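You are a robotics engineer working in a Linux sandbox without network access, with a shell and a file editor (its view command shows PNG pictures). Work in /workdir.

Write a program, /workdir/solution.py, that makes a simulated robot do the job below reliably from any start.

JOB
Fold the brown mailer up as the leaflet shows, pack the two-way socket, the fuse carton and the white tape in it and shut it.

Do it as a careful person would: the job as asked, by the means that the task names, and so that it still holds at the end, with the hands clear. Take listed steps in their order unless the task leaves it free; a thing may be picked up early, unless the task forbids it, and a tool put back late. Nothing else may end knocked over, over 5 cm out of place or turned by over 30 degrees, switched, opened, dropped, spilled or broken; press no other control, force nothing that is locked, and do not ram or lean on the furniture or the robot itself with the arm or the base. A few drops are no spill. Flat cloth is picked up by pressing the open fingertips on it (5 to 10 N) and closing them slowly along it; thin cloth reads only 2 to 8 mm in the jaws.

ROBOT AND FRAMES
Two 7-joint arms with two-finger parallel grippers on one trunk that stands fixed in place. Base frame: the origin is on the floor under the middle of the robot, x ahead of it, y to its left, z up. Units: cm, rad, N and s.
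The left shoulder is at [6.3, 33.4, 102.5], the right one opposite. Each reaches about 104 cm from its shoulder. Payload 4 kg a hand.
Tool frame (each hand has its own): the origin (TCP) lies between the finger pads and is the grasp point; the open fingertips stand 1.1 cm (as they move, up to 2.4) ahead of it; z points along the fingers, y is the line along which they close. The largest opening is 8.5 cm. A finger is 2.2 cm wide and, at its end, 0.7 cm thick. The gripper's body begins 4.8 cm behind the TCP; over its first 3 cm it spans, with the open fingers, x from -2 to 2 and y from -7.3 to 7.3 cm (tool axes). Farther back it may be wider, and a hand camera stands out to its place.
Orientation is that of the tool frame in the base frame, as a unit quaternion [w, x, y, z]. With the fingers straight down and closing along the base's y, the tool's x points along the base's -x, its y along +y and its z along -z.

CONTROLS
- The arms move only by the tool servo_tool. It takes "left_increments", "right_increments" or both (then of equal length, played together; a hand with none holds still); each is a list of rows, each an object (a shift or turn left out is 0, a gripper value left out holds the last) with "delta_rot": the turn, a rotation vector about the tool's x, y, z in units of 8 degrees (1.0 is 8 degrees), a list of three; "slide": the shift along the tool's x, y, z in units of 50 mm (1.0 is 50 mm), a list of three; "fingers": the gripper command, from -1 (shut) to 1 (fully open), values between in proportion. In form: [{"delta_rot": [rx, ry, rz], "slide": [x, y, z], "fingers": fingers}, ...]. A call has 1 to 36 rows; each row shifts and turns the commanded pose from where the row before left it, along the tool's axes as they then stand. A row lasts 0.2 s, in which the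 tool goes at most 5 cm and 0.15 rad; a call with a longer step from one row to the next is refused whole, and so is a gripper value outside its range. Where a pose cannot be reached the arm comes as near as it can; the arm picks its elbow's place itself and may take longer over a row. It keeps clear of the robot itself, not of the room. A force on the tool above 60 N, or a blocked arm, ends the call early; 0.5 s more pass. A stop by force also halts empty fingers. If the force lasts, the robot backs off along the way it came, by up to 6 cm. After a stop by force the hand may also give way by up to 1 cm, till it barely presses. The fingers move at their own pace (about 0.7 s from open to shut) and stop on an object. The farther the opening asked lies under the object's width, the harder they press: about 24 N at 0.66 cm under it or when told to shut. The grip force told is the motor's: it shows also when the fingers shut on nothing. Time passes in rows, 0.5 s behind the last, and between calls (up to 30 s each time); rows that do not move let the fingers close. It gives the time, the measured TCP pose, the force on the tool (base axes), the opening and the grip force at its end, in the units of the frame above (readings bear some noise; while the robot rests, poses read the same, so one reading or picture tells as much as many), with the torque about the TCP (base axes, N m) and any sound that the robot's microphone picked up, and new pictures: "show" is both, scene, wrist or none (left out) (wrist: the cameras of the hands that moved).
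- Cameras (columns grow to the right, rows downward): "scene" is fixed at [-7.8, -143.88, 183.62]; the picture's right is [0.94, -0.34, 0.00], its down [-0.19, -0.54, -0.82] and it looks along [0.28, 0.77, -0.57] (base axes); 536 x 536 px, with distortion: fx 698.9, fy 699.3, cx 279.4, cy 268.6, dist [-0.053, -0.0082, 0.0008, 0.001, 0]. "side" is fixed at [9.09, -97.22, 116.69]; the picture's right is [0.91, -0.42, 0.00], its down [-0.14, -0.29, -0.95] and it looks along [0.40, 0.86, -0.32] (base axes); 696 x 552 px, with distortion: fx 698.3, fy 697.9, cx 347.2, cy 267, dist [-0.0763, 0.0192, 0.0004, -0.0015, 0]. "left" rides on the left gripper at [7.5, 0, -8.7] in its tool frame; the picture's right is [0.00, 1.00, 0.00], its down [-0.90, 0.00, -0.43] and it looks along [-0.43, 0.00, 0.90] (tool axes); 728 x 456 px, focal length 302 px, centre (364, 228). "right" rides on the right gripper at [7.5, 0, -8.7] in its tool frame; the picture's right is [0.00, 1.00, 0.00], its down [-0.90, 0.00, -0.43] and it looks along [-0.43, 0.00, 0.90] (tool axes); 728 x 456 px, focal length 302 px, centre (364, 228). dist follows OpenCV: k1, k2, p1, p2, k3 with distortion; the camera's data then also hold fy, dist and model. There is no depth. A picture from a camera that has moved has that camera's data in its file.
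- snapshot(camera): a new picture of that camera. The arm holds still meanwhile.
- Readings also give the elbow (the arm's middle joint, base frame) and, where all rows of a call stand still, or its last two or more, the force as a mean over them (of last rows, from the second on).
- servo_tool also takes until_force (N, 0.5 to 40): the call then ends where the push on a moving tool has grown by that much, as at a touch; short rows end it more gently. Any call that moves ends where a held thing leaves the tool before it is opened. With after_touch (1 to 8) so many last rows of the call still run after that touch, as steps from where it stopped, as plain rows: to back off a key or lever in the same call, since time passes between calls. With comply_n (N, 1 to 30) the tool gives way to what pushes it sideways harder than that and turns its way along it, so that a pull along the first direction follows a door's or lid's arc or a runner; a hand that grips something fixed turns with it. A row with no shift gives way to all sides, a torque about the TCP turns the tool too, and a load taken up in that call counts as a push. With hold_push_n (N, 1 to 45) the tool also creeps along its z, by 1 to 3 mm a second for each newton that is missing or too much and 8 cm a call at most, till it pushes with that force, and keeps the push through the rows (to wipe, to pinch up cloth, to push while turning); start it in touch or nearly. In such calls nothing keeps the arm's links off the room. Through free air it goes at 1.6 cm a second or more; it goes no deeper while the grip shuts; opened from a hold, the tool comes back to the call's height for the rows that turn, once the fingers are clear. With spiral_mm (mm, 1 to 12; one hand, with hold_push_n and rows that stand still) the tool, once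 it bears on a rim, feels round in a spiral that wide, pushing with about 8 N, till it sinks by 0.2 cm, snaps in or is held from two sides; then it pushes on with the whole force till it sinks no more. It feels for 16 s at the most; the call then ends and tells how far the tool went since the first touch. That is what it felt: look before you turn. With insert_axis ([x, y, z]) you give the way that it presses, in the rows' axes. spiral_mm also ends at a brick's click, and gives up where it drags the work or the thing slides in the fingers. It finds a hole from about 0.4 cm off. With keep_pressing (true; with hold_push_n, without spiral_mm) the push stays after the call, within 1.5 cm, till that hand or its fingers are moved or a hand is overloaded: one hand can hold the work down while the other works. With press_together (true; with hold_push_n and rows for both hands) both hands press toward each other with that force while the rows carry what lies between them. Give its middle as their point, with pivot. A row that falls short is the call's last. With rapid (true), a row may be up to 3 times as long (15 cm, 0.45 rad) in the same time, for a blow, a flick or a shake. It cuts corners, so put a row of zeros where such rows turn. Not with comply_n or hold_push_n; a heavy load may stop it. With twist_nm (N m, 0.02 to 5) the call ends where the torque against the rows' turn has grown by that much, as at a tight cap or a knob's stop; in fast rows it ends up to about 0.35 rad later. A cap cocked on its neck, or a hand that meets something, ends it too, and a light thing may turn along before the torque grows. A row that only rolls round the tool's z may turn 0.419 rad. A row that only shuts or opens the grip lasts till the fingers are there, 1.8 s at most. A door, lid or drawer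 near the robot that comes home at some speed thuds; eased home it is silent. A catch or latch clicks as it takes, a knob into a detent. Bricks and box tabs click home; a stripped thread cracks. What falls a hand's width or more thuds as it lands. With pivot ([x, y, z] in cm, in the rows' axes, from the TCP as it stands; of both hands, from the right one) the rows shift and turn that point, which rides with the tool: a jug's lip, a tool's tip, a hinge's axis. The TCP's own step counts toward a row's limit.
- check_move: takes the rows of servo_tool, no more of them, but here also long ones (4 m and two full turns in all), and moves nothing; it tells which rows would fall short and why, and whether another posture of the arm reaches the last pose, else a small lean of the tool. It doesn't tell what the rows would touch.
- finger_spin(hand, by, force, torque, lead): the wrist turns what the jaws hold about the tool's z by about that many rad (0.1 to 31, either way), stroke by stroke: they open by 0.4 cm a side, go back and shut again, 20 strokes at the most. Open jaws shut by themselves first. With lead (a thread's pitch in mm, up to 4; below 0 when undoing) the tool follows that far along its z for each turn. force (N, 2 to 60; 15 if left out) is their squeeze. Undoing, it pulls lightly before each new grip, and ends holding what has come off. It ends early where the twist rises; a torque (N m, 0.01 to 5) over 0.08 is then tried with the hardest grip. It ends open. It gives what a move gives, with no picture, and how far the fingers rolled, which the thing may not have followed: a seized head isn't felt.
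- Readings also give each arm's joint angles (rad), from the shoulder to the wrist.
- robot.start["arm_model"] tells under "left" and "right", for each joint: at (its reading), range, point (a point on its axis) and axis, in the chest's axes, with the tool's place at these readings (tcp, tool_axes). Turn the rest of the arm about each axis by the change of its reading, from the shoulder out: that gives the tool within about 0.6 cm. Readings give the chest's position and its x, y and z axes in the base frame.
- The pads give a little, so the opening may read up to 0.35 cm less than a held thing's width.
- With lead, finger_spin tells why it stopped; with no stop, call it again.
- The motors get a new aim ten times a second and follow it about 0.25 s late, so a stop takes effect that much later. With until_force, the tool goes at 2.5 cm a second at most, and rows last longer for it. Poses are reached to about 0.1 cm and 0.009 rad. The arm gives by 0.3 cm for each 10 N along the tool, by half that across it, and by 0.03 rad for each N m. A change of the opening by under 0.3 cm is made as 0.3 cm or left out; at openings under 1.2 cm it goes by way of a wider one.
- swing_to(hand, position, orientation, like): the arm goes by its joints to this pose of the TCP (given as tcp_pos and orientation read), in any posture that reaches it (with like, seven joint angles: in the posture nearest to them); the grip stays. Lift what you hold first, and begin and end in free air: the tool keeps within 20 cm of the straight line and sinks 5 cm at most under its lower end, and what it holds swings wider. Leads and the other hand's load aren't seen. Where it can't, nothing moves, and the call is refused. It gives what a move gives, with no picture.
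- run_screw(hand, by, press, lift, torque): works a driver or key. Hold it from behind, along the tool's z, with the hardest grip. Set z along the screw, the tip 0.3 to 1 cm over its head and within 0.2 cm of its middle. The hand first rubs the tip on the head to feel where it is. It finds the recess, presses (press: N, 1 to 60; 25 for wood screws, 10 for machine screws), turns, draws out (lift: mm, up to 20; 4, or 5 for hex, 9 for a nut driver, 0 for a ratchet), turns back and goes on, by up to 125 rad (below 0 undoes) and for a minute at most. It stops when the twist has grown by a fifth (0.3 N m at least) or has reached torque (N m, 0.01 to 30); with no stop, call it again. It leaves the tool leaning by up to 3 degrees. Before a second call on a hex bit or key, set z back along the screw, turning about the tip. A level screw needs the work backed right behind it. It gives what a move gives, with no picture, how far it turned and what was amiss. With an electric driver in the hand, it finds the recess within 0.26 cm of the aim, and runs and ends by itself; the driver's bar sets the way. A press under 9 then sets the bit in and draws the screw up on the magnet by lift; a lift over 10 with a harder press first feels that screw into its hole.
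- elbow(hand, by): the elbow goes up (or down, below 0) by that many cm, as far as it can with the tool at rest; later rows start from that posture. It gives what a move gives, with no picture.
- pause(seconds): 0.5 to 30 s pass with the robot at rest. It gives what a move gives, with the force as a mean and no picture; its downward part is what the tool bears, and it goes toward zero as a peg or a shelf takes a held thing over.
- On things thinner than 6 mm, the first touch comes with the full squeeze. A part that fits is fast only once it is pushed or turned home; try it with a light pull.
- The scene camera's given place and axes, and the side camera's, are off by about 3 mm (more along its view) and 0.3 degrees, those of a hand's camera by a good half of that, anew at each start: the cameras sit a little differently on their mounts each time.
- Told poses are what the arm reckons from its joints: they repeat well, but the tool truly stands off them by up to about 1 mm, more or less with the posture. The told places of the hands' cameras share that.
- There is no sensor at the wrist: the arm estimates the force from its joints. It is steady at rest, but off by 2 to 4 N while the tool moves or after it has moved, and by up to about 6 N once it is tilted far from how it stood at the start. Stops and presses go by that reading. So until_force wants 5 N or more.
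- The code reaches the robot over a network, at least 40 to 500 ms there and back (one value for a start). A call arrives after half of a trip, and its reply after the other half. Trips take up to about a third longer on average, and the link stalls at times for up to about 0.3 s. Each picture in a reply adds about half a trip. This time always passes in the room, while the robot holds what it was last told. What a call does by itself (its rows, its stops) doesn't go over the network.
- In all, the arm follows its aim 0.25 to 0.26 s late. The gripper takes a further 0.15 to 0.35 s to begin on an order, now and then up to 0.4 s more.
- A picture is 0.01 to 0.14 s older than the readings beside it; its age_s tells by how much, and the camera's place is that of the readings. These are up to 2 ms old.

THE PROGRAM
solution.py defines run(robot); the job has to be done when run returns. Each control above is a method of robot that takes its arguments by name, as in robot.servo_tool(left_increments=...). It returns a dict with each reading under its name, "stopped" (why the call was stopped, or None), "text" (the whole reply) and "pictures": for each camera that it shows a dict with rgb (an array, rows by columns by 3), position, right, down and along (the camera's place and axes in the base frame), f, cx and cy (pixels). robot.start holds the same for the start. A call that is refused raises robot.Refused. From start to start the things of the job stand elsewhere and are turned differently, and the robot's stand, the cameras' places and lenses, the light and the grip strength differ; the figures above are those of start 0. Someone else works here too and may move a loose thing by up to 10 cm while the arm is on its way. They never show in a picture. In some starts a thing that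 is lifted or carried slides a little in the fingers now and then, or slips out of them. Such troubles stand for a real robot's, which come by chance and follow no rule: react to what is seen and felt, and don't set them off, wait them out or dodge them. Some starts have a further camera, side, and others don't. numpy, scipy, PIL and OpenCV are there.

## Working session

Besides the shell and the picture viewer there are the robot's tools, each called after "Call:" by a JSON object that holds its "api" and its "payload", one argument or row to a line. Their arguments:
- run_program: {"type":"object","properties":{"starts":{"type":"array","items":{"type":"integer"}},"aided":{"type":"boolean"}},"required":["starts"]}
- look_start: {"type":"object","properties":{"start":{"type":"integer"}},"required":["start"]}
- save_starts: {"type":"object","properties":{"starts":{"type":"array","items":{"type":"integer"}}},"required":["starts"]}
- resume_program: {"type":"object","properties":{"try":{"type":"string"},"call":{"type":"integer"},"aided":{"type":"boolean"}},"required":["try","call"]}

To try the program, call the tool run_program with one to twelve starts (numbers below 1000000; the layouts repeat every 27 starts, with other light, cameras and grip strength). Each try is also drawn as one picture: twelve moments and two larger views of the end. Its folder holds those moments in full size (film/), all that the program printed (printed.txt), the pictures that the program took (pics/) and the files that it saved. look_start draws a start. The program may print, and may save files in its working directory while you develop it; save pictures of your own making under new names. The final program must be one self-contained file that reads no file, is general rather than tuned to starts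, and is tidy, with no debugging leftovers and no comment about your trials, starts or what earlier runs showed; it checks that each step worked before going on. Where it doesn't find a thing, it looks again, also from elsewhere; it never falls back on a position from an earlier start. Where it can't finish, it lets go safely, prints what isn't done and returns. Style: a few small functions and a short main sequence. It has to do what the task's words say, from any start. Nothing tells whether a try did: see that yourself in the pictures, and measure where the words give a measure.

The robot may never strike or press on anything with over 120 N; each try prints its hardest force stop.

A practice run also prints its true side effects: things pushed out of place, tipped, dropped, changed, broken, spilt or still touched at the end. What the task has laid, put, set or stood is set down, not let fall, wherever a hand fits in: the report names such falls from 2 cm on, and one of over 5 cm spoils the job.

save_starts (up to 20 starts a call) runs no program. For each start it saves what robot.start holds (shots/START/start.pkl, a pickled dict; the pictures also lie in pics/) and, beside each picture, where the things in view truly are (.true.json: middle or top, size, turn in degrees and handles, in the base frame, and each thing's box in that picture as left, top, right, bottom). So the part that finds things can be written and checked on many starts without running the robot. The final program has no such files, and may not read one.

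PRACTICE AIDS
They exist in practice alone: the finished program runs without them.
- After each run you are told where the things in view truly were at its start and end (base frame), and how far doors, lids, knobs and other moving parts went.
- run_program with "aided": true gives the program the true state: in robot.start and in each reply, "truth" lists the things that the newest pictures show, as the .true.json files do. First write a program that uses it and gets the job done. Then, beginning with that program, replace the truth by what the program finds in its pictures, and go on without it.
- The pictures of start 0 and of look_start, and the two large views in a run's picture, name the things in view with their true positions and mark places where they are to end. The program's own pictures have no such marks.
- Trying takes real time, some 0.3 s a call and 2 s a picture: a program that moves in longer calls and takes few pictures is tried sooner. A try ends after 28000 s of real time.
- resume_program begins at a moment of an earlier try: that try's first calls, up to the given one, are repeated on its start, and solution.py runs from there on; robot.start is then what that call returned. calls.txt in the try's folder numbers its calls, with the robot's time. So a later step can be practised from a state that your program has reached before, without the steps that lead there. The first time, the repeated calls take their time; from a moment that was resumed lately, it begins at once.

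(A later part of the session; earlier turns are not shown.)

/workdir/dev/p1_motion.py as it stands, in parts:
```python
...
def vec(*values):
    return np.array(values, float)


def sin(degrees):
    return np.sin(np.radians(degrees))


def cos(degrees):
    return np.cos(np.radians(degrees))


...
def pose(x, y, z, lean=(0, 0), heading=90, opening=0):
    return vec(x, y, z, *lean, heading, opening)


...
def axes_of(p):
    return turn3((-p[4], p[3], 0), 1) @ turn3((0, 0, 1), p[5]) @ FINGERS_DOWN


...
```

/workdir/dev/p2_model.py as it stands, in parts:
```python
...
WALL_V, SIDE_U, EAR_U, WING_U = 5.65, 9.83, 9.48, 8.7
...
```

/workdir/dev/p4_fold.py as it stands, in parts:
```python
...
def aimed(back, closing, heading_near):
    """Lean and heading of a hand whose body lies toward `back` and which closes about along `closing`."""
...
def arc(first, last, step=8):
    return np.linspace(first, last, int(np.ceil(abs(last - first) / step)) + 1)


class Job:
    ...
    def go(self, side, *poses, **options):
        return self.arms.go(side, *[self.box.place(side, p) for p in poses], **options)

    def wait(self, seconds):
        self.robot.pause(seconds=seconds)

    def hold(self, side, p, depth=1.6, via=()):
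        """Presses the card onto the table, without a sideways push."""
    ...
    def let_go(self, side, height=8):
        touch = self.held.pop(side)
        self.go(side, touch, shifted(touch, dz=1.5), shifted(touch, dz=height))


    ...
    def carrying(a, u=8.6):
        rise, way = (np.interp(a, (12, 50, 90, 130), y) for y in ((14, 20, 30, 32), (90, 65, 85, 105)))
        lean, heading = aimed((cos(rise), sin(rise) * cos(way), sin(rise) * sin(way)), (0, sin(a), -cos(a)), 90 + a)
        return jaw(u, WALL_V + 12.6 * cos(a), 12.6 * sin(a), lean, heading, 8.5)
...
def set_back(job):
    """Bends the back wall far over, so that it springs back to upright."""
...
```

```bash
cd /workdir && ls dev runs | head -80 && cat dev/p1_motion.py dev/p2_model.py
```

```text
dev:
dbg.py
fake.py
lib0.py
m.png
m2.png
maps.py
mk
p1_motion.py
p2_model.py
p4_fold.py
summ.py
t1.py
t2.py
t3.py
t4.py
t5.py
t6.py
t7.py
t8.py
tc.py
vis.py

runs:
003_start23
004_start13
005_start13
006_start13
007_start13
008_start13
009_start13
010_start13
011_start13
012_start13
013_start13
014_start13
015_start13
016_start1
017_start1
018_start1
019_start1
020_start1
021_start1
022_start1
023_start1
024_start1
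import cv2
import numpy as np
from scipy.spatial.transform import Rotation as Rot

HANDS = {1: "right", -1: "left"}
FINGERS_DOWN = np.diag([1.0, -1.0, -1.0])
CAMERA_IN_TOOL = np.array([7.5, 0.0, -8.7])


class Failed(Exception):
    """A step that could not be done."""


def vec(*values):
    return np.array(values, float)


def sin(degrees):
    return np.sin(np.radians(degrees))


def cos(degrees):
    return np.cos(np.radians(degrees))


def wrap(degrees, period=360.0):
    return (degrees + period / 2) % period - period / 2


def turn2(degrees):
    return np.array([[cos(degrees), -sin(degrees)], [sin(degrees), cos(degrees)]])


def turn3(axis, degrees):
    return Rot.from_rotvec(np.radians(degrees) * np.asarray(axis, float)).as_matrix()


# ---------------------------------------------------------------- hand poses
# A pose is [x, y, z, lean x, lean y, heading, opening]: the point between the
# fingertips, how far the hand leans from upright (degrees), the side that its
# camera is on (degrees) and the opening.

def pose(x, y, z, lean=(0, 0), heading=90, opening=0):
    return vec(x, y, z, *lean, heading, opening)


def shifted(p, dx=0, dy=0, dz=0, opening=None):
    return vec(p[0] + dx, p[1] + dy, p[2] + dz, *p[3:6], p[6] if opening is None else opening)


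def tip_ahead(opening):
    """How far the fingertips stand ahead of the TCP."""
    return 2.4 - 5.7 * (cos(6) - np.sqrt(1 - (max(opening, 0) / 11.4 - sin(6)) ** 2))


def axes_of(p):
    return turn3((-p[4], p[3], 0), 1) @ turn3((0, 0, 1), p[5]) @ FINGERS_DOWN


def tool_of(p):
    axes = axes_of(p)
    return p[:3] - axes[:, 2] * tip_ahead(p[6]), axes


def pose_of(tip, axes, heading_near, opening):
    back = -axes[:, 2]
    lean = back[:2] / max(np.hypot(*back[:2]), 1e-9) * np.degrees(np.arccos(min(back[2], 1.0)))
    x = turn3((-lean[1], lean[0], 0), -1) @ axes[:, 0]
    heading = heading_near + wrap(np.degrees(np.arctan2(x[1], x[0])) - heading_near)
    return vec(*tip, *lean, heading, opening)


def read_tool(reply, side):
    w, x, y, z = reply[HANDS[side] + "_orientation"]
    return vec(*reply[HANDS[side] + "_tcp_pos"]), Rot.from_quat([x, y, z, w]).as_matrix()


class Frame:
    """A level frame on the table. Poses are written for the right hand and mirrored for the left."""

    def __init__(self, x, y, z, yaw):
        self.origin, self.yaw = vec(x, y, z), yaw

    def points(self, local):
        return np.asarray(local, float) @ turn3((0, 0, 1), self.yaw).T + self.origin

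    def local(self, points):
        return (np.asarray(points, float) - self.origin) @ turn3((0, 0, 1), self.yaw)

    def place(self, side, p):
        heading = p[5] if side > 0 else 180 - p[5]
        lean = turn2(self.yaw) @ (side * p[3], p[4])
        return vec(*self.points((side * p[0], p[1], p[2])), *lean, heading + self.yaw, p[6])


class Kinematics:
    """One arm's joints, to choose postures and to know what it reaches."""

    def __init__(self, start, side):
        model, chest = start["arm_model"][HANDS[side]], vec(*start["chest position"])
        self.at, self.limits = vec(*model["at"]), np.array(model["range"])
        self.points, self.axes = np.array(model["point"]) + chest, np.array(model["axis"])
        self.tcp, self.tool = vec(*model["tcp"]) + chest, read_tool(start, side)[1]

    def forward(self, q):
        turn, shift, points, axes = np.eye(3), np.zeros(3), [], []
        steps = Rot.from_rotvec(self.axes * (q - self.at)[:, None]).as_matrix()
        for point, axis, step in zip(self.points, self.axes, steps):
            points.append(turn @ point + shift)
            axes.append(turn @ axis)
            shift, turn = shift + turn @ (point - step @ point), turn @ step
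        return turn @ self.tcp + shift, turn @ self.tool, np.array(points), np.array(axes)

    def solve(self, p):
        """Joint angles with the elbow up for a pose, or None if it is out of reach."""
        tcp, tool = tool_of(p)
        bearing = np.arctan2(*(tcp - self.points[0])[1::-1])
        rest = vec(-bearing, 0.6, 0, 1.5, 0, 1.1, 0)
        q = rest + vec(0, 0, 0, 0, 0, 0, np.clip(np.radians(p[5]) - bearing, -3, 3) * self.roll_sign())
        for i in range(60):
            at, axes_now, points, axes = self.forward(q)
            error = np.r_[(tcp - at) / 30, Rot.from_matrix(tool @ axes_now.T).as_rotvec()]
            jacobian = np.vstack([np.cross(axes, at - points).T / 30, axes.T])
            inverse = jacobian.T @ np.linalg.inv(jacobian @ jacobian.T + 1e-3 * np.eye(6))
            step = inverse @ error
            if i < 45:
                step += (np.eye(7) - inverse @ jacobian) @ ((rest - q) * vec(0, 0.3, 0.3, 0, 0.1, 0.15, 0))
            q = np.clip(q + step * min(1, 0.4 / max(np.abs(step).max(), 1e-9)), *self.limits.T)
        return q if np.linalg.norm(error) < 0.01 else None

    def roll_sign(self):
        return -np.sign(self.axes[6] @ self.tool[:, 2])


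class Arms:
    """Moves the hands through lists of poses and keeps track of what they were told."""

    def __init__(self, robot):
        self.robot, self.reply = robot, robot.start
        self.kinematics = {side: Kinematics(robot.start, side) for side in HANDS}
        self.told = {side: pose(0, 0, 0, heading=0, opening=8.5) for side in HANDS}
        for side in HANDS:
            self.told[side] = self.measured(side)

    def reading(self, side, name):
        return np.array(self.reply[f"{HANDS[side]}_{name}"])

    def measured(self, side):
        tcp, axes = read_tool(self.reply, side)
        heading, opening = self.told[side][5:]
        return pose_of(tcp + axes[:, 2] * tip_ahead(opening), axes, heading, opening)

    def swing(self, side, p):
        """Goes by the joints to a pose in free air, in a posture with the elbow up."""
        p = shifted(p, opening=self.told[side][6])
        like = self.kinematics[side].solve(p)
        if like is None:
            raise Failed("a pose is out of reach")
        tcp, axes = tool_of(p)
        self.reply = self.robot.swing_to(hand=HANDS[side], position=tcp.tolist(), like=like.tolist(),
                                         orientation=np.roll(Rot.from_matrix(axes).as_quat(), 1).tolist())
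        self.told[side] = p

    def steps(self, ways, step):
        """Cuts the ways, which have equally many poses, into steps that one row can make."""
        now = {side: self.told[side] for side in ways}
        for leg in zip(*ways.values()):
            goal = dict(zip(ways, leg))
            count = 1
            for side in ways:
                change = goal[side] - now[side]
                angle = np.hypot(*change[3:5]) + abs(change[5])
                length = np.linalg.norm(change[:3]) + 0.04 * np.hypot(*change[3:5]) + 0.2 * abs(change[6])
                count = max(count, int(np.ceil(max(length / step, angle / 8, abs(change[6]) / 2) - 1e-6)))
            for i in range(1, count + 1):
                yield {side: now[side] + (goal[side] - now[side]) * i / count for side in ways}
            now = goal

    def move(self, ways, step=4.0, **options):
        """Runs {side: poses}. Tells whether the whole way was made."""
        steps = list(self.steps(ways, step))
        for first in range(0, len(steps), 36):
            rows = {HANDS[side] + "_increments": [] for side in ways}
            for poses in steps[first:first + 36]:
                for side, p in poses.items():
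                    rows[HANDS[side] + "_increments"].append(row(self.told[side], p))
                    self.told[side] = p
            self.reply = self.robot.servo_tool(**rows, **options)
            if self.reply["stopped"] or "out of reach" in self.reply["text"]:
                self.told = {side: self.measured(side) for side in HANDS}
                return False
        return True

    def go(self, side, *poses, **options):
        return self.move({side: poses}, **options)


def row(old, new):
    (tcp, axes), (next_tcp, next_axes) = tool_of(old), tool_of(new)
    return {"slide": (axes.T @ (next_tcp - tcp) / 5).tolist(),
            "delta_rot": (Rot.from_matrix(axes.T @ next_axes).as_rotvec(degrees=True) / 8).tolist(),
            "fingers": float(np.clip(new[6] / 4.25 - 1, -1, 1))}



# ---------------------------------------------------------------- the blank
# Its frame has u to the right and v toward the lid, from the middle of the base.

CARD = 0.3
WALL_V, SIDE_U, EAR_U, WING_U = 5.65, 9.83, 9.48, 8.7
LID_V, TUCK_V, HEIGHT = 11.97, 22.93, 6.31


def mirrored(half):
    return half + [(-u, v) for u, v in half[::-1]]


def make_panels():
    """name: (parent, a point on its crease, the way out from the crease, outline when flat)"""
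    notch = [(1.1 * sin(a), -11.95 + 1.1 * cos(a)) for a in (15, 50, 90)]
    panels = {
        "base": (None, None, None, mirrored([(SIDE_U, -WALL_V), (SIDE_U, WALL_V)])),
        "front": ("base", (0, -WALL_V), (0, -1), mirrored(notch + [(9.55, -11.95), (9.55, -WALL_V)])),
        "back": ("base", (0, WALL_V), (0, 1), mirrored([(9.55, WALL_V), (9.55, LID_V)])),
        "lid": ("back", (0, LID_V), (0, 1), mirrored([(8.8, LID_V), (8.8, TUCK_V)])),
        "tuck": ("lid", (0, TUCK_V), (0, 1), mirrored([(8.3, TUCK_V), (8.3, 26.7), (7.7, 28.1), (6.3, 28.7)]))}
    ear = [(EAR_U, 5.95), (14.75, 5.95), (14.75, 10.2), (12.3, 11.6), (EAR_U, 11.7)]
    inner = [(16.81, 5.4), (22.95, 5.1), (22.95, 3.9), (23.2, 3.7), (23.2, 2.2), (22.95, 2.0)]
    for s in HANDS:
        for name, parent, crease, outline in [
                ("front ear", "front", EAR_U, [(u, -v) for u, v in ear]),
                ("back ear", "back", EAR_U, ear),
                ("wing", "lid", WING_U, [(8.7, 12.25), (11, 13), (13, 15.2), (14.2, 17), (14.2, 20.45), (8.7, 22.4)]),
                ("outer", "base", SIDE_U, [(SIDE_U, -5.8), (16.14, -5.8), (16.14, 5.8), (SIDE_U, 5.8)]),
                ("top", ("outer", s), 16.14, [(16.14, -5.8), (16.81, -5.8), (16.81, 5.8), (16.14, 5.8)]),
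                ("inner", ("top", s), 16.81, inner + [(u, -v) for u, v in inner[::-1]])]:
            panels[name, s] = (parent, (s * crease, 0), (s, 0), [(s * u, v) for u, v in outline])
    return panels


PANELS = make_panels()


def folded(name, angles, points=None, z=CARD / 2):
    """Where points of a panel (by default its outline) are, with the creases at these angles."""
    points = np.asarray(PANELS[name][3] if points is None else points, float)
    points = np.concatenate([points[..., :2], np.full(points.shape[:-1] + (1,), z)], -1)
    while name != "base":
        parent, crease, (du, dv), _ = PANELS[name]
        pivot = vec(*crease, CARD / 2)
        points = (points - pivot) @ turn3((dv, -du, 0), angles.get(name, 0)).T + pivot
        name = parent
    return points
```

```bash
cd /workdir && cat dev/p4_fold.py dev/dbg.py dev/tc.py dev/t8.py dev/mk
```

```text
# ---------------------------------------------------------------- folding

def jaw(u, v, z, lean, heading, opening):
    """The pose that puts the inner tip edge of one finger (the one at heading - 90) on a point."""
    p = pose(u, v, z, lean, heading, opening)
    p[:3] -= opening / 2 * axes_of(p)[:, 1]
    return p


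def aimed(back, closing, heading_near):
    """Lean and heading of a hand whose body lies toward `back` and which closes about along `closing`."""
    z = -vec(*back) / np.linalg.norm(back)
    y = vec(*closing) - z * (z @ closing)
    y /= np.linalg.norm(y)
    p = pose_of(np.zeros(3), np.c_[np.cross(y, z), y, z], heading_near, 0)
    return p[3:5], p[5]


def arc(first, last, step=8):
    return np.linspace(first, last, int(np.ceil(abs(last - first) / step)) + 1)


class Job:
    """The hands, the mailer's frame and the angles at which its creases rest."""

    def __init__(self, robot):
        self.robot, self.arms = robot, Arms(robot)
        self.box, self.angles, self.held = None, {}, {}

    def go(self, side, *poses, **options):
        return self.arms.go(side, *[self.box.place(side, p) for p in poses], **options)

    def wait(self, seconds):
        self.robot.pause(seconds=seconds)

    def hold(self, side, p, depth=1.6, via=()):
        """Presses the card onto the table, without a sideways push."""
        touch = shifted(p, dz=CARD + 1.1 * sin(np.hypot(*p[3:5])))
        self.go(side, *via, shifted(touch, dz=8), shifted(touch, dz=0.8))
        self.go(side, shifted(touch, dz=-depth), step=0.6)
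        push = self.arms.reading(side, "force")
        self.arms.go(side, shifted(self.arms.told[side], *0.06 * push[:2]))
        self.held[side] = touch

    def let_go(self, side, height=8):
        touch = self.held.pop(side)
        self.go(side, touch, shifted(touch, dz=1.5), shifted(touch, dz=height))


def prise_up(job, side, crease, out, width, overlap, angle):
    """Lifts a flat panel's edge by the friction of a pad pushed against it, so that it keeps a gap."""
    way = vec(cos(out), sin(out))

    def pad(reach, z):
        return jaw(*(vec(*crease) + way * reach), z - 0.05, way * 3.5, out + 90, 8.5)
    job.go(side, pad(width + 1, 8), pad(width + 1, 0.8))
    job.go(side, pad(width + 1, 0), pad(width - overlap, 0), step=0.4)
    job.go(side, *[pad(width * cos(a) - overlap, width * sin(a)) for a in arc(0, angle, 5)], step=0.3)
    job.wait(3)
    job.go(side, pad(width * cos(angle) + 0.3, width * sin(angle)), pad(width + 1, width * sin(angle)), step=0.6)


def fold_front(job):
    def pad(a, r=5.2):
        return jaw(7.5, -WALL_V - r * cos(a) - 0.15 * sin(a), 0.15 + r * sin(a) - 0.15 * cos(a), (0, -22), 0, 3)
    job.hold(-1, pose(1, 3, 0, (0, 22), 90, 8.5))
    prise_up(job, 1, (2.6, -WALL_V), -90, 6.3, 1.15, 33)
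    job.angles["front"] = 12
    job.go(1, pad(12, 7.6), pad(3, 7.4))
    job.go(1, pad(3, 6), pad(12, 5.7), pad(26, 5.6), pad(42, 5.3), *map(pad, arc(50, 152)), step=0.7)
    job.angles["front"] = 148
    job.wait(10)
    job.go(1, *map(pad, arc(152, 78)), step=1)
    job.angles["front"] = 89
    job.go(1, shifted(pad(78), dz=4), pose(20, -2, 12, heading=45, opening=8.5))
    job.let_go(-1)


def raise_back(job):
    """Gets a finger under the lid, by way of its wing, and swings lid and back wall up."""
    def under(u, z, lean=58):
        return jaw(u, 18.6, z, (lean, 0), 90, 8.5)

    def carrying(a, u=8.6):
        rise, way = (np.interp(a, (12, 50, 90, 130), y) for y in ((14, 20, 30, 32), (90, 65, 85, 105)))
        lean, heading = aimed((cos(rise), sin(rise) * cos(way), sin(rise) * sin(way)), (0, sin(a), -cos(a)), 90 + a)
        return jaw(u, WALL_V + 12.6 * cos(a), 12.6 * sin(a), lean, heading, 8.5)
    job.hold(-1, pose(6, 18.7, 0, (4, 0), 270), depth=1.4)
    prise_up(job, 1, (WING_U, 18.7), 0, 5.5, 0.65, 34)
    job.angles["wing", 1] = 13
    job.let_go(-1, 10)
    job.hold(-1, pose(2, 0, 0, (0, -20), 270, 8.5), depth=1.1)
    job.go(1, under(16, 4), under(15.2, 1))
    job.go(1, under(15.2, 0.65), under(13.2, 0.65), under(12, 1.5, 63), carrying(11.5, 10.5), carrying(12), step=0.5)
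    job.go(1, *map(carrying, arc(12, 108)), step=1.2)
    job.angles.update(back=106, lid=6)
    job.wait(8)
    job.go(1, *map(carrying, arc(108, 52)), step=1.5)
    job.angles.update(back=60, lid=0)
    job.go(1, carrying(52, 18))


def set_back(job):
    """Bends the back wall far over, so that it springs back to upright."""
    def behind(a, u=7):
        back = [np.interp(a, (55, 90, 130), y) for y in ((0.68, 0.45, 0.1), (0.58, 0.36, 0.1), (0.45, 0.82, 1))]
        lean, heading = aimed(back, (1, 0, 0), 90)
        axes = axes_of(pose(0, 0, 0, lean, heading))
        normal = vec(0, sin(a), -cos(a))
        gap = 0.15 + 1.1 * abs(axes[:, 0] @ normal) + 0.62 * abs(axes[:, 1] @ normal)
        return pose(*(vec(u, WALL_V + 4.9 * cos(a), 0.15 + 4.9 * sin(a)) + gap * normal), lean, heading)
    job.let_go(-1, 10)
    job.hold(-1, pose(20, 0, 0, (6, 0), 360, 8.5))
    job.go(1, behind(48, 22), behind(48, 16))
    job.go(1, behind(48), *map(behind, arc(56, 150)), step=0.8)
    job.angles.update(back=147, lid=2)
    job.wait(10)
    job.go(1, *map(behind, arc(150, 78)), step=1)
    job.angles.update(back=88, lid=0)
    job.go(1, behind(78, 22))
    job.let_go(-1, 10)

# ---- development only
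np.set_printoptions(precision=2,suppress=True,linewidth=200)
class Dbg:
    T={}; fresh=set(); box=None; quiet=False; angles={}; dry=False; tag=''
def note(r):
    if 'truth' in r:
        Dbg.fresh=set()
        for t in r['truth']:
            n=t['name'].replace('brown mailer ',''); Dbg.T[n]=t; Dbg.fresh.add(n)
def true_box():
    m=Dbg.T['brown mailer']; yaw=m['yaw']
    return Frame(*m['centre'][:2],72.0,yaw)
ABBR={'lid':'lid','tuck flap':'tuck','left lid wing':'lwing','right lid wing':'rwing'}
def state():
    if not Dbg.T: return ''
    m=Dbg.T['brown mailer']; b=Dbg.box or true_box()
    o=[f"{ABBR.get(n,''.join(w[0] for w in n.split()))}={t['now']:.0f}" for n,t in sorted(Dbg.T.items()) if 'now' in t and n in Dbg.fresh and abs(t['now'])>1.5]
    c=b.local(m['centre'])
    return f"M({c[0]:.1f},{c[1]:.1f}) y{wrap(m['yaw']-b.yaw):.0f}"+(f" tilt{m['tilt']}" if m['tilt'] else '')+' '+' '.join(o)
_move=Arms.move
def dmove(self,ways,step=4.0,tag='',**k):
    Dbg.tag=tag; ok=_move(self,ways,step,**k); note(self.reply)
    R=turn3((0,0,1),(Dbg.box.yaw if Dbg.box else -90))
    if not ok: print('  !!',[l[:220] for l in self.reply['text'].split('\n') if 'out of reach' in l or 'stopped' in l])
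    snd=[l for l in self.reply['text'].split('\n') if 'sound' in l or 'click' in l or 'thud' in l]
    if not Dbg.quiet or tag or snd:
        o=[]
        for s in ways:
            e=(self.measured(s)[:3]-ways[s][-1][:3])@R; F=self.reading(s,'force')@R
            o.append(f"{HANDS[s][0]} e({e[0]:.2f},{e[1]:.2f},{e[2]:.2f}) F({F[0]:.0f},{F[1]:.0f},{F[2]:.0f})"+(f" w{float(self.reading(s,'width')):.2f}" if ways[s][-1][6]<8.4 and float(self.reading(s,'width'))>0.05 else ''))
        print(f"#{Dbg.n}",tag,*o,state(),*snd)
    return ok
Arms.move=dmove
def snap(arms,*cams):
    for c in cams:
        r=arms.robot.snapshot(camera=c); note(r)
    print('snap',state())
def joints(arms): print('q',arms.reading(-1,'joint angles'),arms.reading(1,'joint angles'))
import pickle,os
class Replay:
    def __init__(s,robot):
        s.r=robot; s.Refused=robot.Refused; s.log=[]; s.old=[]; s.f=open('replies.pkl','wb')
        if RESUME:
            f=open(f'/workdir/runs/{RESUME[0]}/replies.pkl','rb')
            s.old=[pickle.load(f) for _ in range(RESUME[1]+1)]
            s.start=s.old.pop(0); Dbg.mute=True
        else: s.start=robot.start
        s.n=0; s.keep(s.start)
    def keep(s,r): pickle.dump(r,s.f); s.f.flush()
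    def __getattr__(s,name):
        def call(**k):
            s.n+=1
            if s.old: r=s.old.pop(0)
            else:
                Dbg.mute=False
                try: r=getattr(s.r,name)(**k)
                except s.Refused as e: r={'refused':str(e)}
            s.keep(r); Dbg.n=s.n
            if 'refused' in r: raise s.Refused(r['refused'])
            note(r)
            return r
        return call
Dbg.mute=False; Dbg.n=0
_print=print
def print(*a,**k):
    if not Dbg.mute: _print(*a,**k)

def assume(**a):
    for k,v in a.items():
        k=k.replace('_',' '); Dbg.angles[(k[2:],1 if k[0]=='r' else -1) if k[1]==' ' else k]=v
def jaw(u,v,z,lean,heading,opening,finger=1):
    """pose that puts the inner tip edge of one finger (at heading-90 for finger=1) at u,v,z"""
    p=pose(u,v,z,lean,heading,opening)
    p[:3]-=finger*opening/2*axes_of(p)[:,1]
    return p
def setup(arms,W):
    for s in (1,-1): arms.swing(s,W.place(s,pose(24,0,20,heading=180)))
    b=true_box(); Dbg.quiet=True
    def corner(f,s,z): return f.place(s,pose(14.75+1.1,-s*(5.8+0.65),z,heading=180))
    def out(f,s,z): return f.place(s,pose(16.8,-s*7.4,z,heading=180))
    arms.move({s:[out(b,s,8),out(b,s,1)] for s in HANDS})
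    arms.move({s:[out(b,s,0.0),corner(b,s,0.0)] for s in HANDS},step=0.5)
    fs=[Frame(*(b.origin+(W.origin-b.origin)*k),b.yaw+(W.yaw-b.yaw)*k) for k in np.linspace(0,1,4)[1:]]
    Dbg.box=W
    arms.move({s:[corner(f,s,0.0) for f in fs] for s in HANDS},step=1)
    arms.move({s:[out(W,s,0.3),out(W,s,6)] for s in HANDS},step=2)
    snap(arms,'scene')
    Dbg.box=W if Dbg.dry else true_box()
    Dbg.quiet=False
    return Dbg.box
def wait(arms,t):
    note(arms.robot.pause(seconds=t)); print('wait',state())
def run(robot):
    job=Job(robot); Dbg.angles=job.angles
    job.box=setup(job.arms,Frame(45,10,72,-90))
    job.arms.move({-1:[job.box.place(-1,pose(20,0,10,heading=90))],1:[job.box.place(1,pose(18,-8,10,heading=0))]})
    fold_front(job)
    raise_back(job)
    set_back(job)
    snap(job.arms,'scene')
#!/bin/bash
# usage: [R="'017_start1',12"] mk files...
cd /workdir/dev; cat "$@" > ../solution.py
cat >> ../solution.py <<F

RESUME=(${R})
_run=run
def run(robot):
    robot=Replay(robot); note(robot.start); _run(robot)
F
python3 -m py_compile ../solution.py
```

```bash
cd /workdir && cat dev/fake.py dev/vis.py; ls start0 start0/pics shots/1 shots/1/pics
```

```text
"""dry run: python3 dev/fake.py START  (runs solution.py against ideal kinematics, prints clearances)"""
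import sys,pickle,json,glob,os,numpy as np,importlib.util
from scipy.spatial import ConvexHull,cKDTree
from scipy.spatial.transform import Rotation as Rot
os.chdir('/tmp')
sp=importlib.util.spec_from_file_location('S','/workdir/solution.py'); S=importlib.util.module_from_spec(sp); sp.loader.exec_module(S)
def surf(P,d=0.35):
    P=np.array(P,float); H=ConvexHull(P); o=[]
    for a,b,c in P[H.simplices]:
        n=int(max(np.linalg.norm(b-a),np.linalg.norm(c-a),np.linalg.norm(c-b))/d)+1
        i,j=np.mgrid[:n+1,:n+1]; m=i+j<=n
        o.append(a+np.outer(i[m]/n,b-a)+np.outer(j[m]/n,c-a))
    o=np.vstack(o); return o[np.unique(np.round(o/(d*0.7)),axis=0,return_index=True)[1]]
def link(pts,r,hx):
    return [(x,y+r*np.cos(t),z+r*np.sin(t)) for y,z in pts for t in np.arange(8)*np.pi/4 for x in (-hx,hx)]
def cyl(r,z0,z1): return [(r*np.cos(t),r*np.sin(t),z) for t in np.arange(16)*np.pi/8 for z in (z0,z1)]
CACHE={}
def hand(w):
    w=round(w*4)/4
    if w in CACHE: return CACHE[w]
    Z=13.84; th=np.arcsin((w/2+0.75-1.32)/5.75); py,pz=1.32+5.75*np.sin(th),6.09+5.75*np.cos(th); tip=pz+4.45
    da=np.radians(40.06)-th-np.radians(6.7); cy,cz=3.06+3.17*np.cos(da),5.49+3.17*np.sin(da)
    parts={}
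    for s,n in ((1,'+'),(-1,'-')):
        M=np.array([1,s,1])
        parts['pad'+n]=np.array([(x,y,z) for x in (-1.1,1.1) for y in (w/2,w/2+0.65) for z in (tip,tip-3.75)])*M
        parts['fing'+n]=np.array(link([(py,pz),(py+1.8,pz-0.65)],0.6,1.35)+[(x,y,tip-0.65) for x in (-0.8,0.8) for y in (w/2+0.6,w/2+1.22)])*M
        parts['coup'+n]=np.array(link([(py+1.8,pz-0.65),(cy,cz)],0.62,1.35))*M
        parts['driv'+n]=np.array(link([(3.06,5.49),(cy,cz)],0.65,1.35))*M
        parts['knuck'+n]=np.array(link([(1.32,6.09),(py,pz)],0.6,1.95))*M
    parts['base']=cyl(3.75,-1,3)+[(x,y,z) for x in (-3,3) for y in (-4.2,4.2) for z in (4,6.3)]+[(x,y,7.5) for x in (-1.9,1.9) for y in (-2,2)]
    parts['wrist']=cyl(4.6,-21,-1)
    Rc=Rot.from_euler('y',-25.5,degrees=True).as_matrix()
    parts['cam']=[np.array([7.5,0,Z-8.7])+Rc@np.array([x,y,z]) for x in (-2.1,2.1) for y in (-2.1,2.1) for z in (0,-2.4)]+[(3.5,y,1) for y in (-1,1)]
    parts['vis']=[(x,y,z) for x in (3,7.2) for y in (-4.5,4.5) for z in (-1.5,-4.5)]
    P=[surf(v,0.2 if k[:3] in('pad','fin') else 0.35 if k not in('wrist','vis') else 0.7)-[0,0,Z] for k,v in parts.items()]
    N=np.concatenate([[k]*len(p) for k,p in zip(parts,P)]); CACHE[w]=np.vstack(P),N
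    return CACHE[w]
def panel_cloud(angles):
    import cv2
    out={}
    for n,(_,_,_,o) in S.PANELS.items():
        o=np.array(o,np.float32); g=np.mgrid[o[:,0].min():o[:,0].max():0.2,o[:,1].min():o[:,1].max():0.2].reshape(2,-1).T
        g=g[[cv2.pointPolygonTest(o,(float(a),float(b)),False)>=0 for a,b in g]]
        e=np.vstack([np.linspace(a,b,int(np.linalg.norm(b-a)/0.2)+2) for a,b in zip(o,np.roll(o,-1,0))])
        out[n]=np.vstack([g,e])
    return out
FLAT=panel_cloud({})
class Fake:
    class Refused(Exception): pass
    def __init__(s,n):
        s.start=pickle.load(open(f'/workdir/shots/{n}/start.pkl','rb')); s.t=0
        s.K={k:S.Kinematics(s.start,k) for k in S.HANDS}; s.q={k:s.K[k].at.copy() for k in S.HANDS}
        s.T={k:list(S.read_tool(s.start,k)) for k in S.HANDS}; s.w={k:8.5 for k in S.HANDS}; s.n=0; s.key=None
        t=[x for f in glob.glob(f'/workdir/shots/{n}/pics/*.true.json') for x in (lambda t:t if isinstance(t,list) else t['things'])(json.load(open(f)))]
        s.start['truth']=[x for x in t if 'now' not in x]
    def reply(s):
        r={'stopped':None,'text':'','t':s.t,'pictures':{}}
        for k,h in S.HANDS.items():
            r.update({h+'_tcp_pos':s.T[k][0],h+'_orientation':np.roll(Rot.from_matrix(s.T[k][1]).as_quat(),1),h+'_force':[0,0,0],h+'_width':s.w[k],h+'_joint angles':s.q[k],h+'_grip_force':0})
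        return r
    def follow(s,k):
        K,q=s.K[k],s.q[k]; tcp,tool=s.T[k]
        for i in range(12):
            at,ax,pts,axes=K.forward(q); e=np.r_[(tcp-at)/30,Rot.from_matrix(tool@ax.T).as_rotvec()]
            if np.linalg.norm(e)<2e-3: break
            J=np.vstack([np.cross(axes,at-pts).T/30,axes.T]); q=np.clip(q+J.T@np.linalg.solve(J@J.T+1e-3*np.eye(6),e),*K.limits.T)
        s.q[k]=q; return np.linalg.norm(e)
    def panels(s):
        A=S.Dbg.angles; b=S.Dbg.box; key=(repr(A),tuple(b.origin) if b else 0)
        if key!=s.key:
            s.key=key; s.trees={}
            if b:
                for n in S.PANELS:
                    P=S.folded(n,A,FLAT[n])
                    if P[:,2].max()>0.5: s.trees[n]=cKDTree(b.points(P))
        return s.trees
    def check(s,moving,best):
        C={}
        for k in S.HANDS:
            P,N=hand(s.w[k]); C[k]=P@s.T[k][1].T+s.T[k][0],N
        def put(key,d,info):
            if d<best.get(key,(1e9,))[0]: best[key]=(d,info)
        d,i=cKDTree(C[1][0]).query(C[-1][0],distance_upper_bound=2.5); j=d.argmin()
        if d[j]<2.5: put('HANDS',d[j],f"l.{C[-1][1][j]}/r.{C[1][1][i[j]]}")
        for k in S.HANDS:
            P,N=C[k]; m=np.array([n[:3] not in('pad','fin') for n in N]); h=S.HANDS[k][0]
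            j=P[m,2].argmin()
            if P[m,2][j]<73: put(h+'/table',P[m,2][j]-72,N[m][j])
            for n,t in s.panels().items():
                d,_=t.query(P,distance_upper_bound=1.2); j=d.argmin()
                if d[j]<1.2: put(h+'/'+(n if isinstance(n,str) else 'rl'[n[1]<0]+n[0].replace(' ','')),d[j]-0.15,N[j])
    def servo_tool(s,**k):
        R={side:k[h+'_increments'] for side,h in S.HANDS.items() if h+'_increments' in k}; best={}; n=len(list(R.values())[0]); bad={}
        for i in range(n):
            for side,rows in R.items():
                r=rows[i]; p,A=s.T[side]; sl=np.array(r['slide'])*5; ro=np.radians(np.array(r['delta_rot'])*8)
                if np.linalg.norm(sl)>5 or np.linalg.norm(ro)>(0.419 if np.hypot(*ro[:2])<1e-6 else 0.15): print('ROW TOO LONG',sl,ro)
                s.T[side]=[p+A@sl,A@Rot.from_rotvec(ro).as_matrix()]; s.w[side]=(r['fingers']+1)*4.25
                e=s.follow(side); m=np.minimum(s.q[side]-s.K[side].limits[:,0],s.K[side].limits[:,1]-s.q[side])
                if e>0.01 or m.min()<0.12: bad[S.HANDS[side][0]]=f"j{m.argmin()+1}={s.q[side][m.argmin()]:.2f}"+(' UNREACHED' if e>0.01 else '')
            if i%max(1,n//6)==0 or i==n-1: s.check(R,best)
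        s.t+=0.2*n+0.7; s.n+=1
        if best or bad: print(f"#{s.n} {S.Dbg.tag}",*[f"{k}:{v[0]:.1f}({v[1]})" for k,v in best.items()],bad or '')
        return s.reply()
    def swing_to(s,hand,position,orientation,like):
        k=1 if hand=='right' else -1; s.q[k]=np.array(like); s.T[k]=[np.array(position),Rot.from_quat(np.roll(orientation,-1)).as_matrix()]; s.n+=1; s.t+=8
        return s.reply()
    def snapshot(s,camera): s.n+=1; return {'pictures':{}}
    def pause(s,seconds): s.n+=1; s.t+=seconds; return s.reply()
if __name__=='__main__':
    f=Fake(int(sys.argv[1])); S.Dbg.mute=True; S.Dbg.dry=True; S.note(f.start); S._run(f); print('time',f.t,'calls',f.n)
import cv2,numpy as np,json
def load(f):
    c=json.load(open(f[:-4]+'.json')); c['rgb']=cv2.imread(f)[:,:,::-1].copy(); return c
def project(c,P):
    P=np.asarray(P,float)-np.array(c['position'])
    z=P@np.array(c['along']); x=P@np.array(c['right'])/z; y=P@np.array(c['down'])/z
    if 'dist' in c:
        k1,k2,p1,p2,k3=c['dist']; r=x*x+y*y; k=1+r*(k1+r*(k2+r*k3))
        x,y=x*k+2*p1*x*y+p2*(r+2*x*x),y*k+p1*(r+2*y*y)+2*p2*x*y
    return np.stack([c['f']*x+c['cx'],c.get('fy',c['f'])*y+c['cy']],-1)
shots/1:
pics
start.pkl

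shots/1/pics:
000_left.json
000_left.png
000_left.true.json
000_right.json
000_right.png
000_right.true.json
000_scene.json
000_scene.png
000_scene.true.json
000_side.json
000_side.png
000_side.true.json

start0:
pics

start0/pics:
000_left.json
000_left.png
000_right.json
000_right.png
000_scene.json
000_scene.png
000_side.json
000_side.png
```

View /workdir/shots/1/pics/000_side.png

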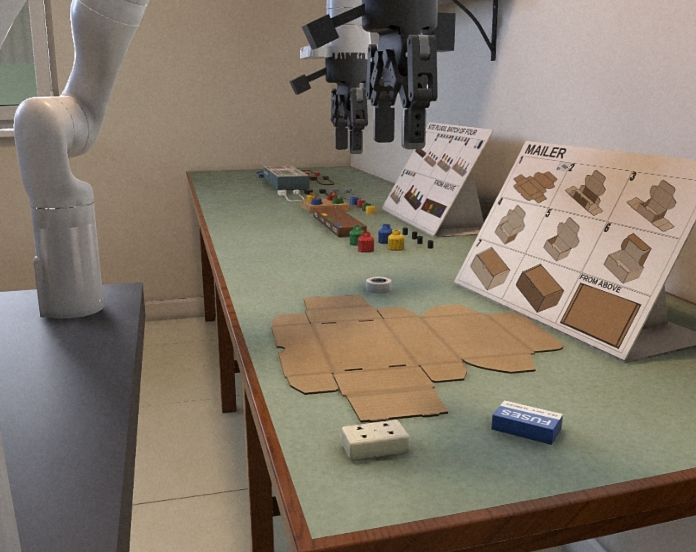

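View /workdir/start0/pics/000_scene.png

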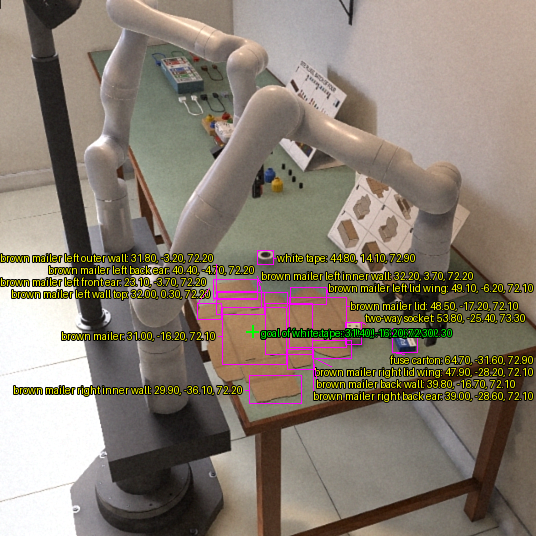

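```bash
cd /workdir && python3 - <<'E'
import re
s=open('dev/p4_fold.py').read()
s=s.replace("job.hold(-1, pose(2, 0, 0, (0, -20), 270, 8.5), depth=1.1)","job.hold(-1, pose(2, 0.6, 0, (0, -14), 270, 8.5), depth=1.1)")
s=s.replace("arc(12, 108)","arc(12, 102)").replace("back=106, lid=6","back=100, lid=6").replace("arc(108, 52)","arc(102, 48)").replace("back=60, lid=0","back=56, lid=0").replace("carrying(52, 18)","carrying(48, 18)")
i=s.index("def set_back")
s=s[:i]+'''def set_back(job):
    """Bends the back wall far over, so that it springs back to upright."""
    def behind(a, u=7, r=9.5):
        back = [np.interp(a, (50, 90, 140), y) for y in ((0.84, 0.8, 0.45), (0.44, 0.2, 0), (0.32, 0.56, 0.9))]
        normal = vec(0, sin(a), -cos(a))
        lean, heading = aimed(back, np.cross(vec(0, sin(min(a, 100)), -cos(min(a, 100))), back), 90)
        axes = axes_of(pose(0, 0, 0, lean, heading))
        gap = 0.15 + 1.1 * abs(axes[:, 0] @ normal) + 0.62 * abs(axes[:, 1] @ normal)
        return pose(*(vec(u, WALL_V + r * cos(a), 0.15 + r * sin(a)) + gap * normal), lean, heading)
    job.let_go(-1, 10)
    job.hold(-1, pose(18.5, 0, 0, (12, 0), 0, 8.5), depth=1.8, via=[pose(18, -4, 12, (12, 0), 180, 8.5)])
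    job.go(1, behind(45, 20), behind(45, 16))
    job.go(1, behind(45), *map(behind, arc(52, 150)), step=0.8)
    job.angles.update(back=147, lid=2)
    job.wait(10)
    job.go(1, *map(behind, arc(150, 78)), step=1)
    job.angles.update(back=88, lid=0)
    job.go(1, behind(78, 22))
    job.let_go(-1, 10)
'''
open('dev/p4_fold.py','w').write(s)
E
dev/mk p1_motion.py p2_model.py p4_fold.py dbg.py tc.py t8.py && python3 dev/fake.py 1
```

```text
#14  HANDS:2.0(l.base/r.coup-) 
#17  r/front:0.2(pad-) r/rfrontear:0.8(pad-) 
#18  r/front:0.3(pad-) r/rfrontear:0.9(pad-) HANDS:1.5(l.coup+/r.pad-) 
#19  HANDS:1.3(l.coup+/r.fing-) 
#21  HANDS:1.3(l.coup+/r.fing-) r/front:-0.1(pad+) r/rfrontear:0.7(pad+) 
#29  HANDS:1.9(l.driv-/r.coup-) 
#31  HANDS:2.3(l.driv-/r.coup-) 
#36  r/table:0.9(coup+) r/rwing:1.0(pad+) 
#37  r/table:0.5(coup+) r/rwing:-0.1(fing+) 
#38  r/table:0.6(coup+) r/rwing:-0.1(coup+) 
#40  r/lid:-0.1(pad-) r/rwing:-0.1(knuck-) l/lid:0.4(wrist) l/tuck:0.2(wrist) r/tuck:0.8(pad-) 
#48  r/lid:-0.1(pad+) r/rwing:-0.1(coup-) 
#51  r/lid:-0.1(pad+) r/rwing:0.2(fing+) 
time 171.3 calls 54
```

```bash
cd /workdir && sed -i 's/pose(2, 0.6, 0, (0, -14), 270, 8.5)/pose(2, 0.5, 0, (0, -16), 270, 8.5)/; s/arc(12, 102)/arc(12, 99)/; s/back=100, lid=6/back=97, lid=6/; s/arc(102, 48)/arc(99, 46)/; s/back=56, lid=0/back=55, lid=0/; s/carrying(48, 18)/carrying(46, 18)/' dev/p4_fold.py && R="'021_start1',7" dev/mk p1_motion.py p2_model.py p4_fold.py dbg.py tc.py t8.py && python3 dev/fake.py 1; head -12 runs/021_start1/calls.txt
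```

```text
#14  HANDS:2.0(l.base/r.coup-) 
#17  r/front:0.2(pad-) r/rfrontear:0.8(pad-) 
#18  r/front:0.3(pad-) r/rfrontear:0.9(pad-) HANDS:1.5(l.coup+/r.pad-) 
#19  HANDS:1.3(l.coup+/r.fing-) 
#21  HANDS:1.3(l.coup+/r.fing-) r/front:-0.1(pad+) r/rfrontear:0.7(pad+) 
#29  HANDS:1.9(l.driv-/r.coup-) 
#31  HANDS:2.3(l.driv-/r.coup-) 
#34  l/front:1.0(base) 
#35  l/front:1.0(base) 
#36  l/front:1.0(base) r/table:0.9(coup+) r/rwing:1.0(pad+) 
#37  r/table:0.5(coup+) l/front:1.0(base) r/rwing:-0.1(fing+) 
#38  r/table:0.6(coup+) r/rwing:-0.1(coup+) l/front:1.0(base) 
#40  r/lid:-0.1(pad-) r/rwing:-0.1(pad-) l/front:1.0(base) r/tuck:0.8(pad-) 
#41  l/front:1.0(base) 
#48  r/lid:0.0(pad+) r/rwing:-0.1(knuck+) 
#51  r/lid:-0.1(pad+) r/rwing:0.2(fing+) 
time 170.9 calls 54
1 4.7 s swing_to
2 17.9 s swing_to
3 20.2 s servo_tool
4 22.2 s servo_tool
5 24.4 s servo_tool
6 26.1 s servo_tool
7 26.6 s snapshot
8 32.8 s servo_tool
9 35.0 s servo_tool
10 37.3 s servo_tool
11 39.5 s servo_tool
12 41.7 s servo_tool
```

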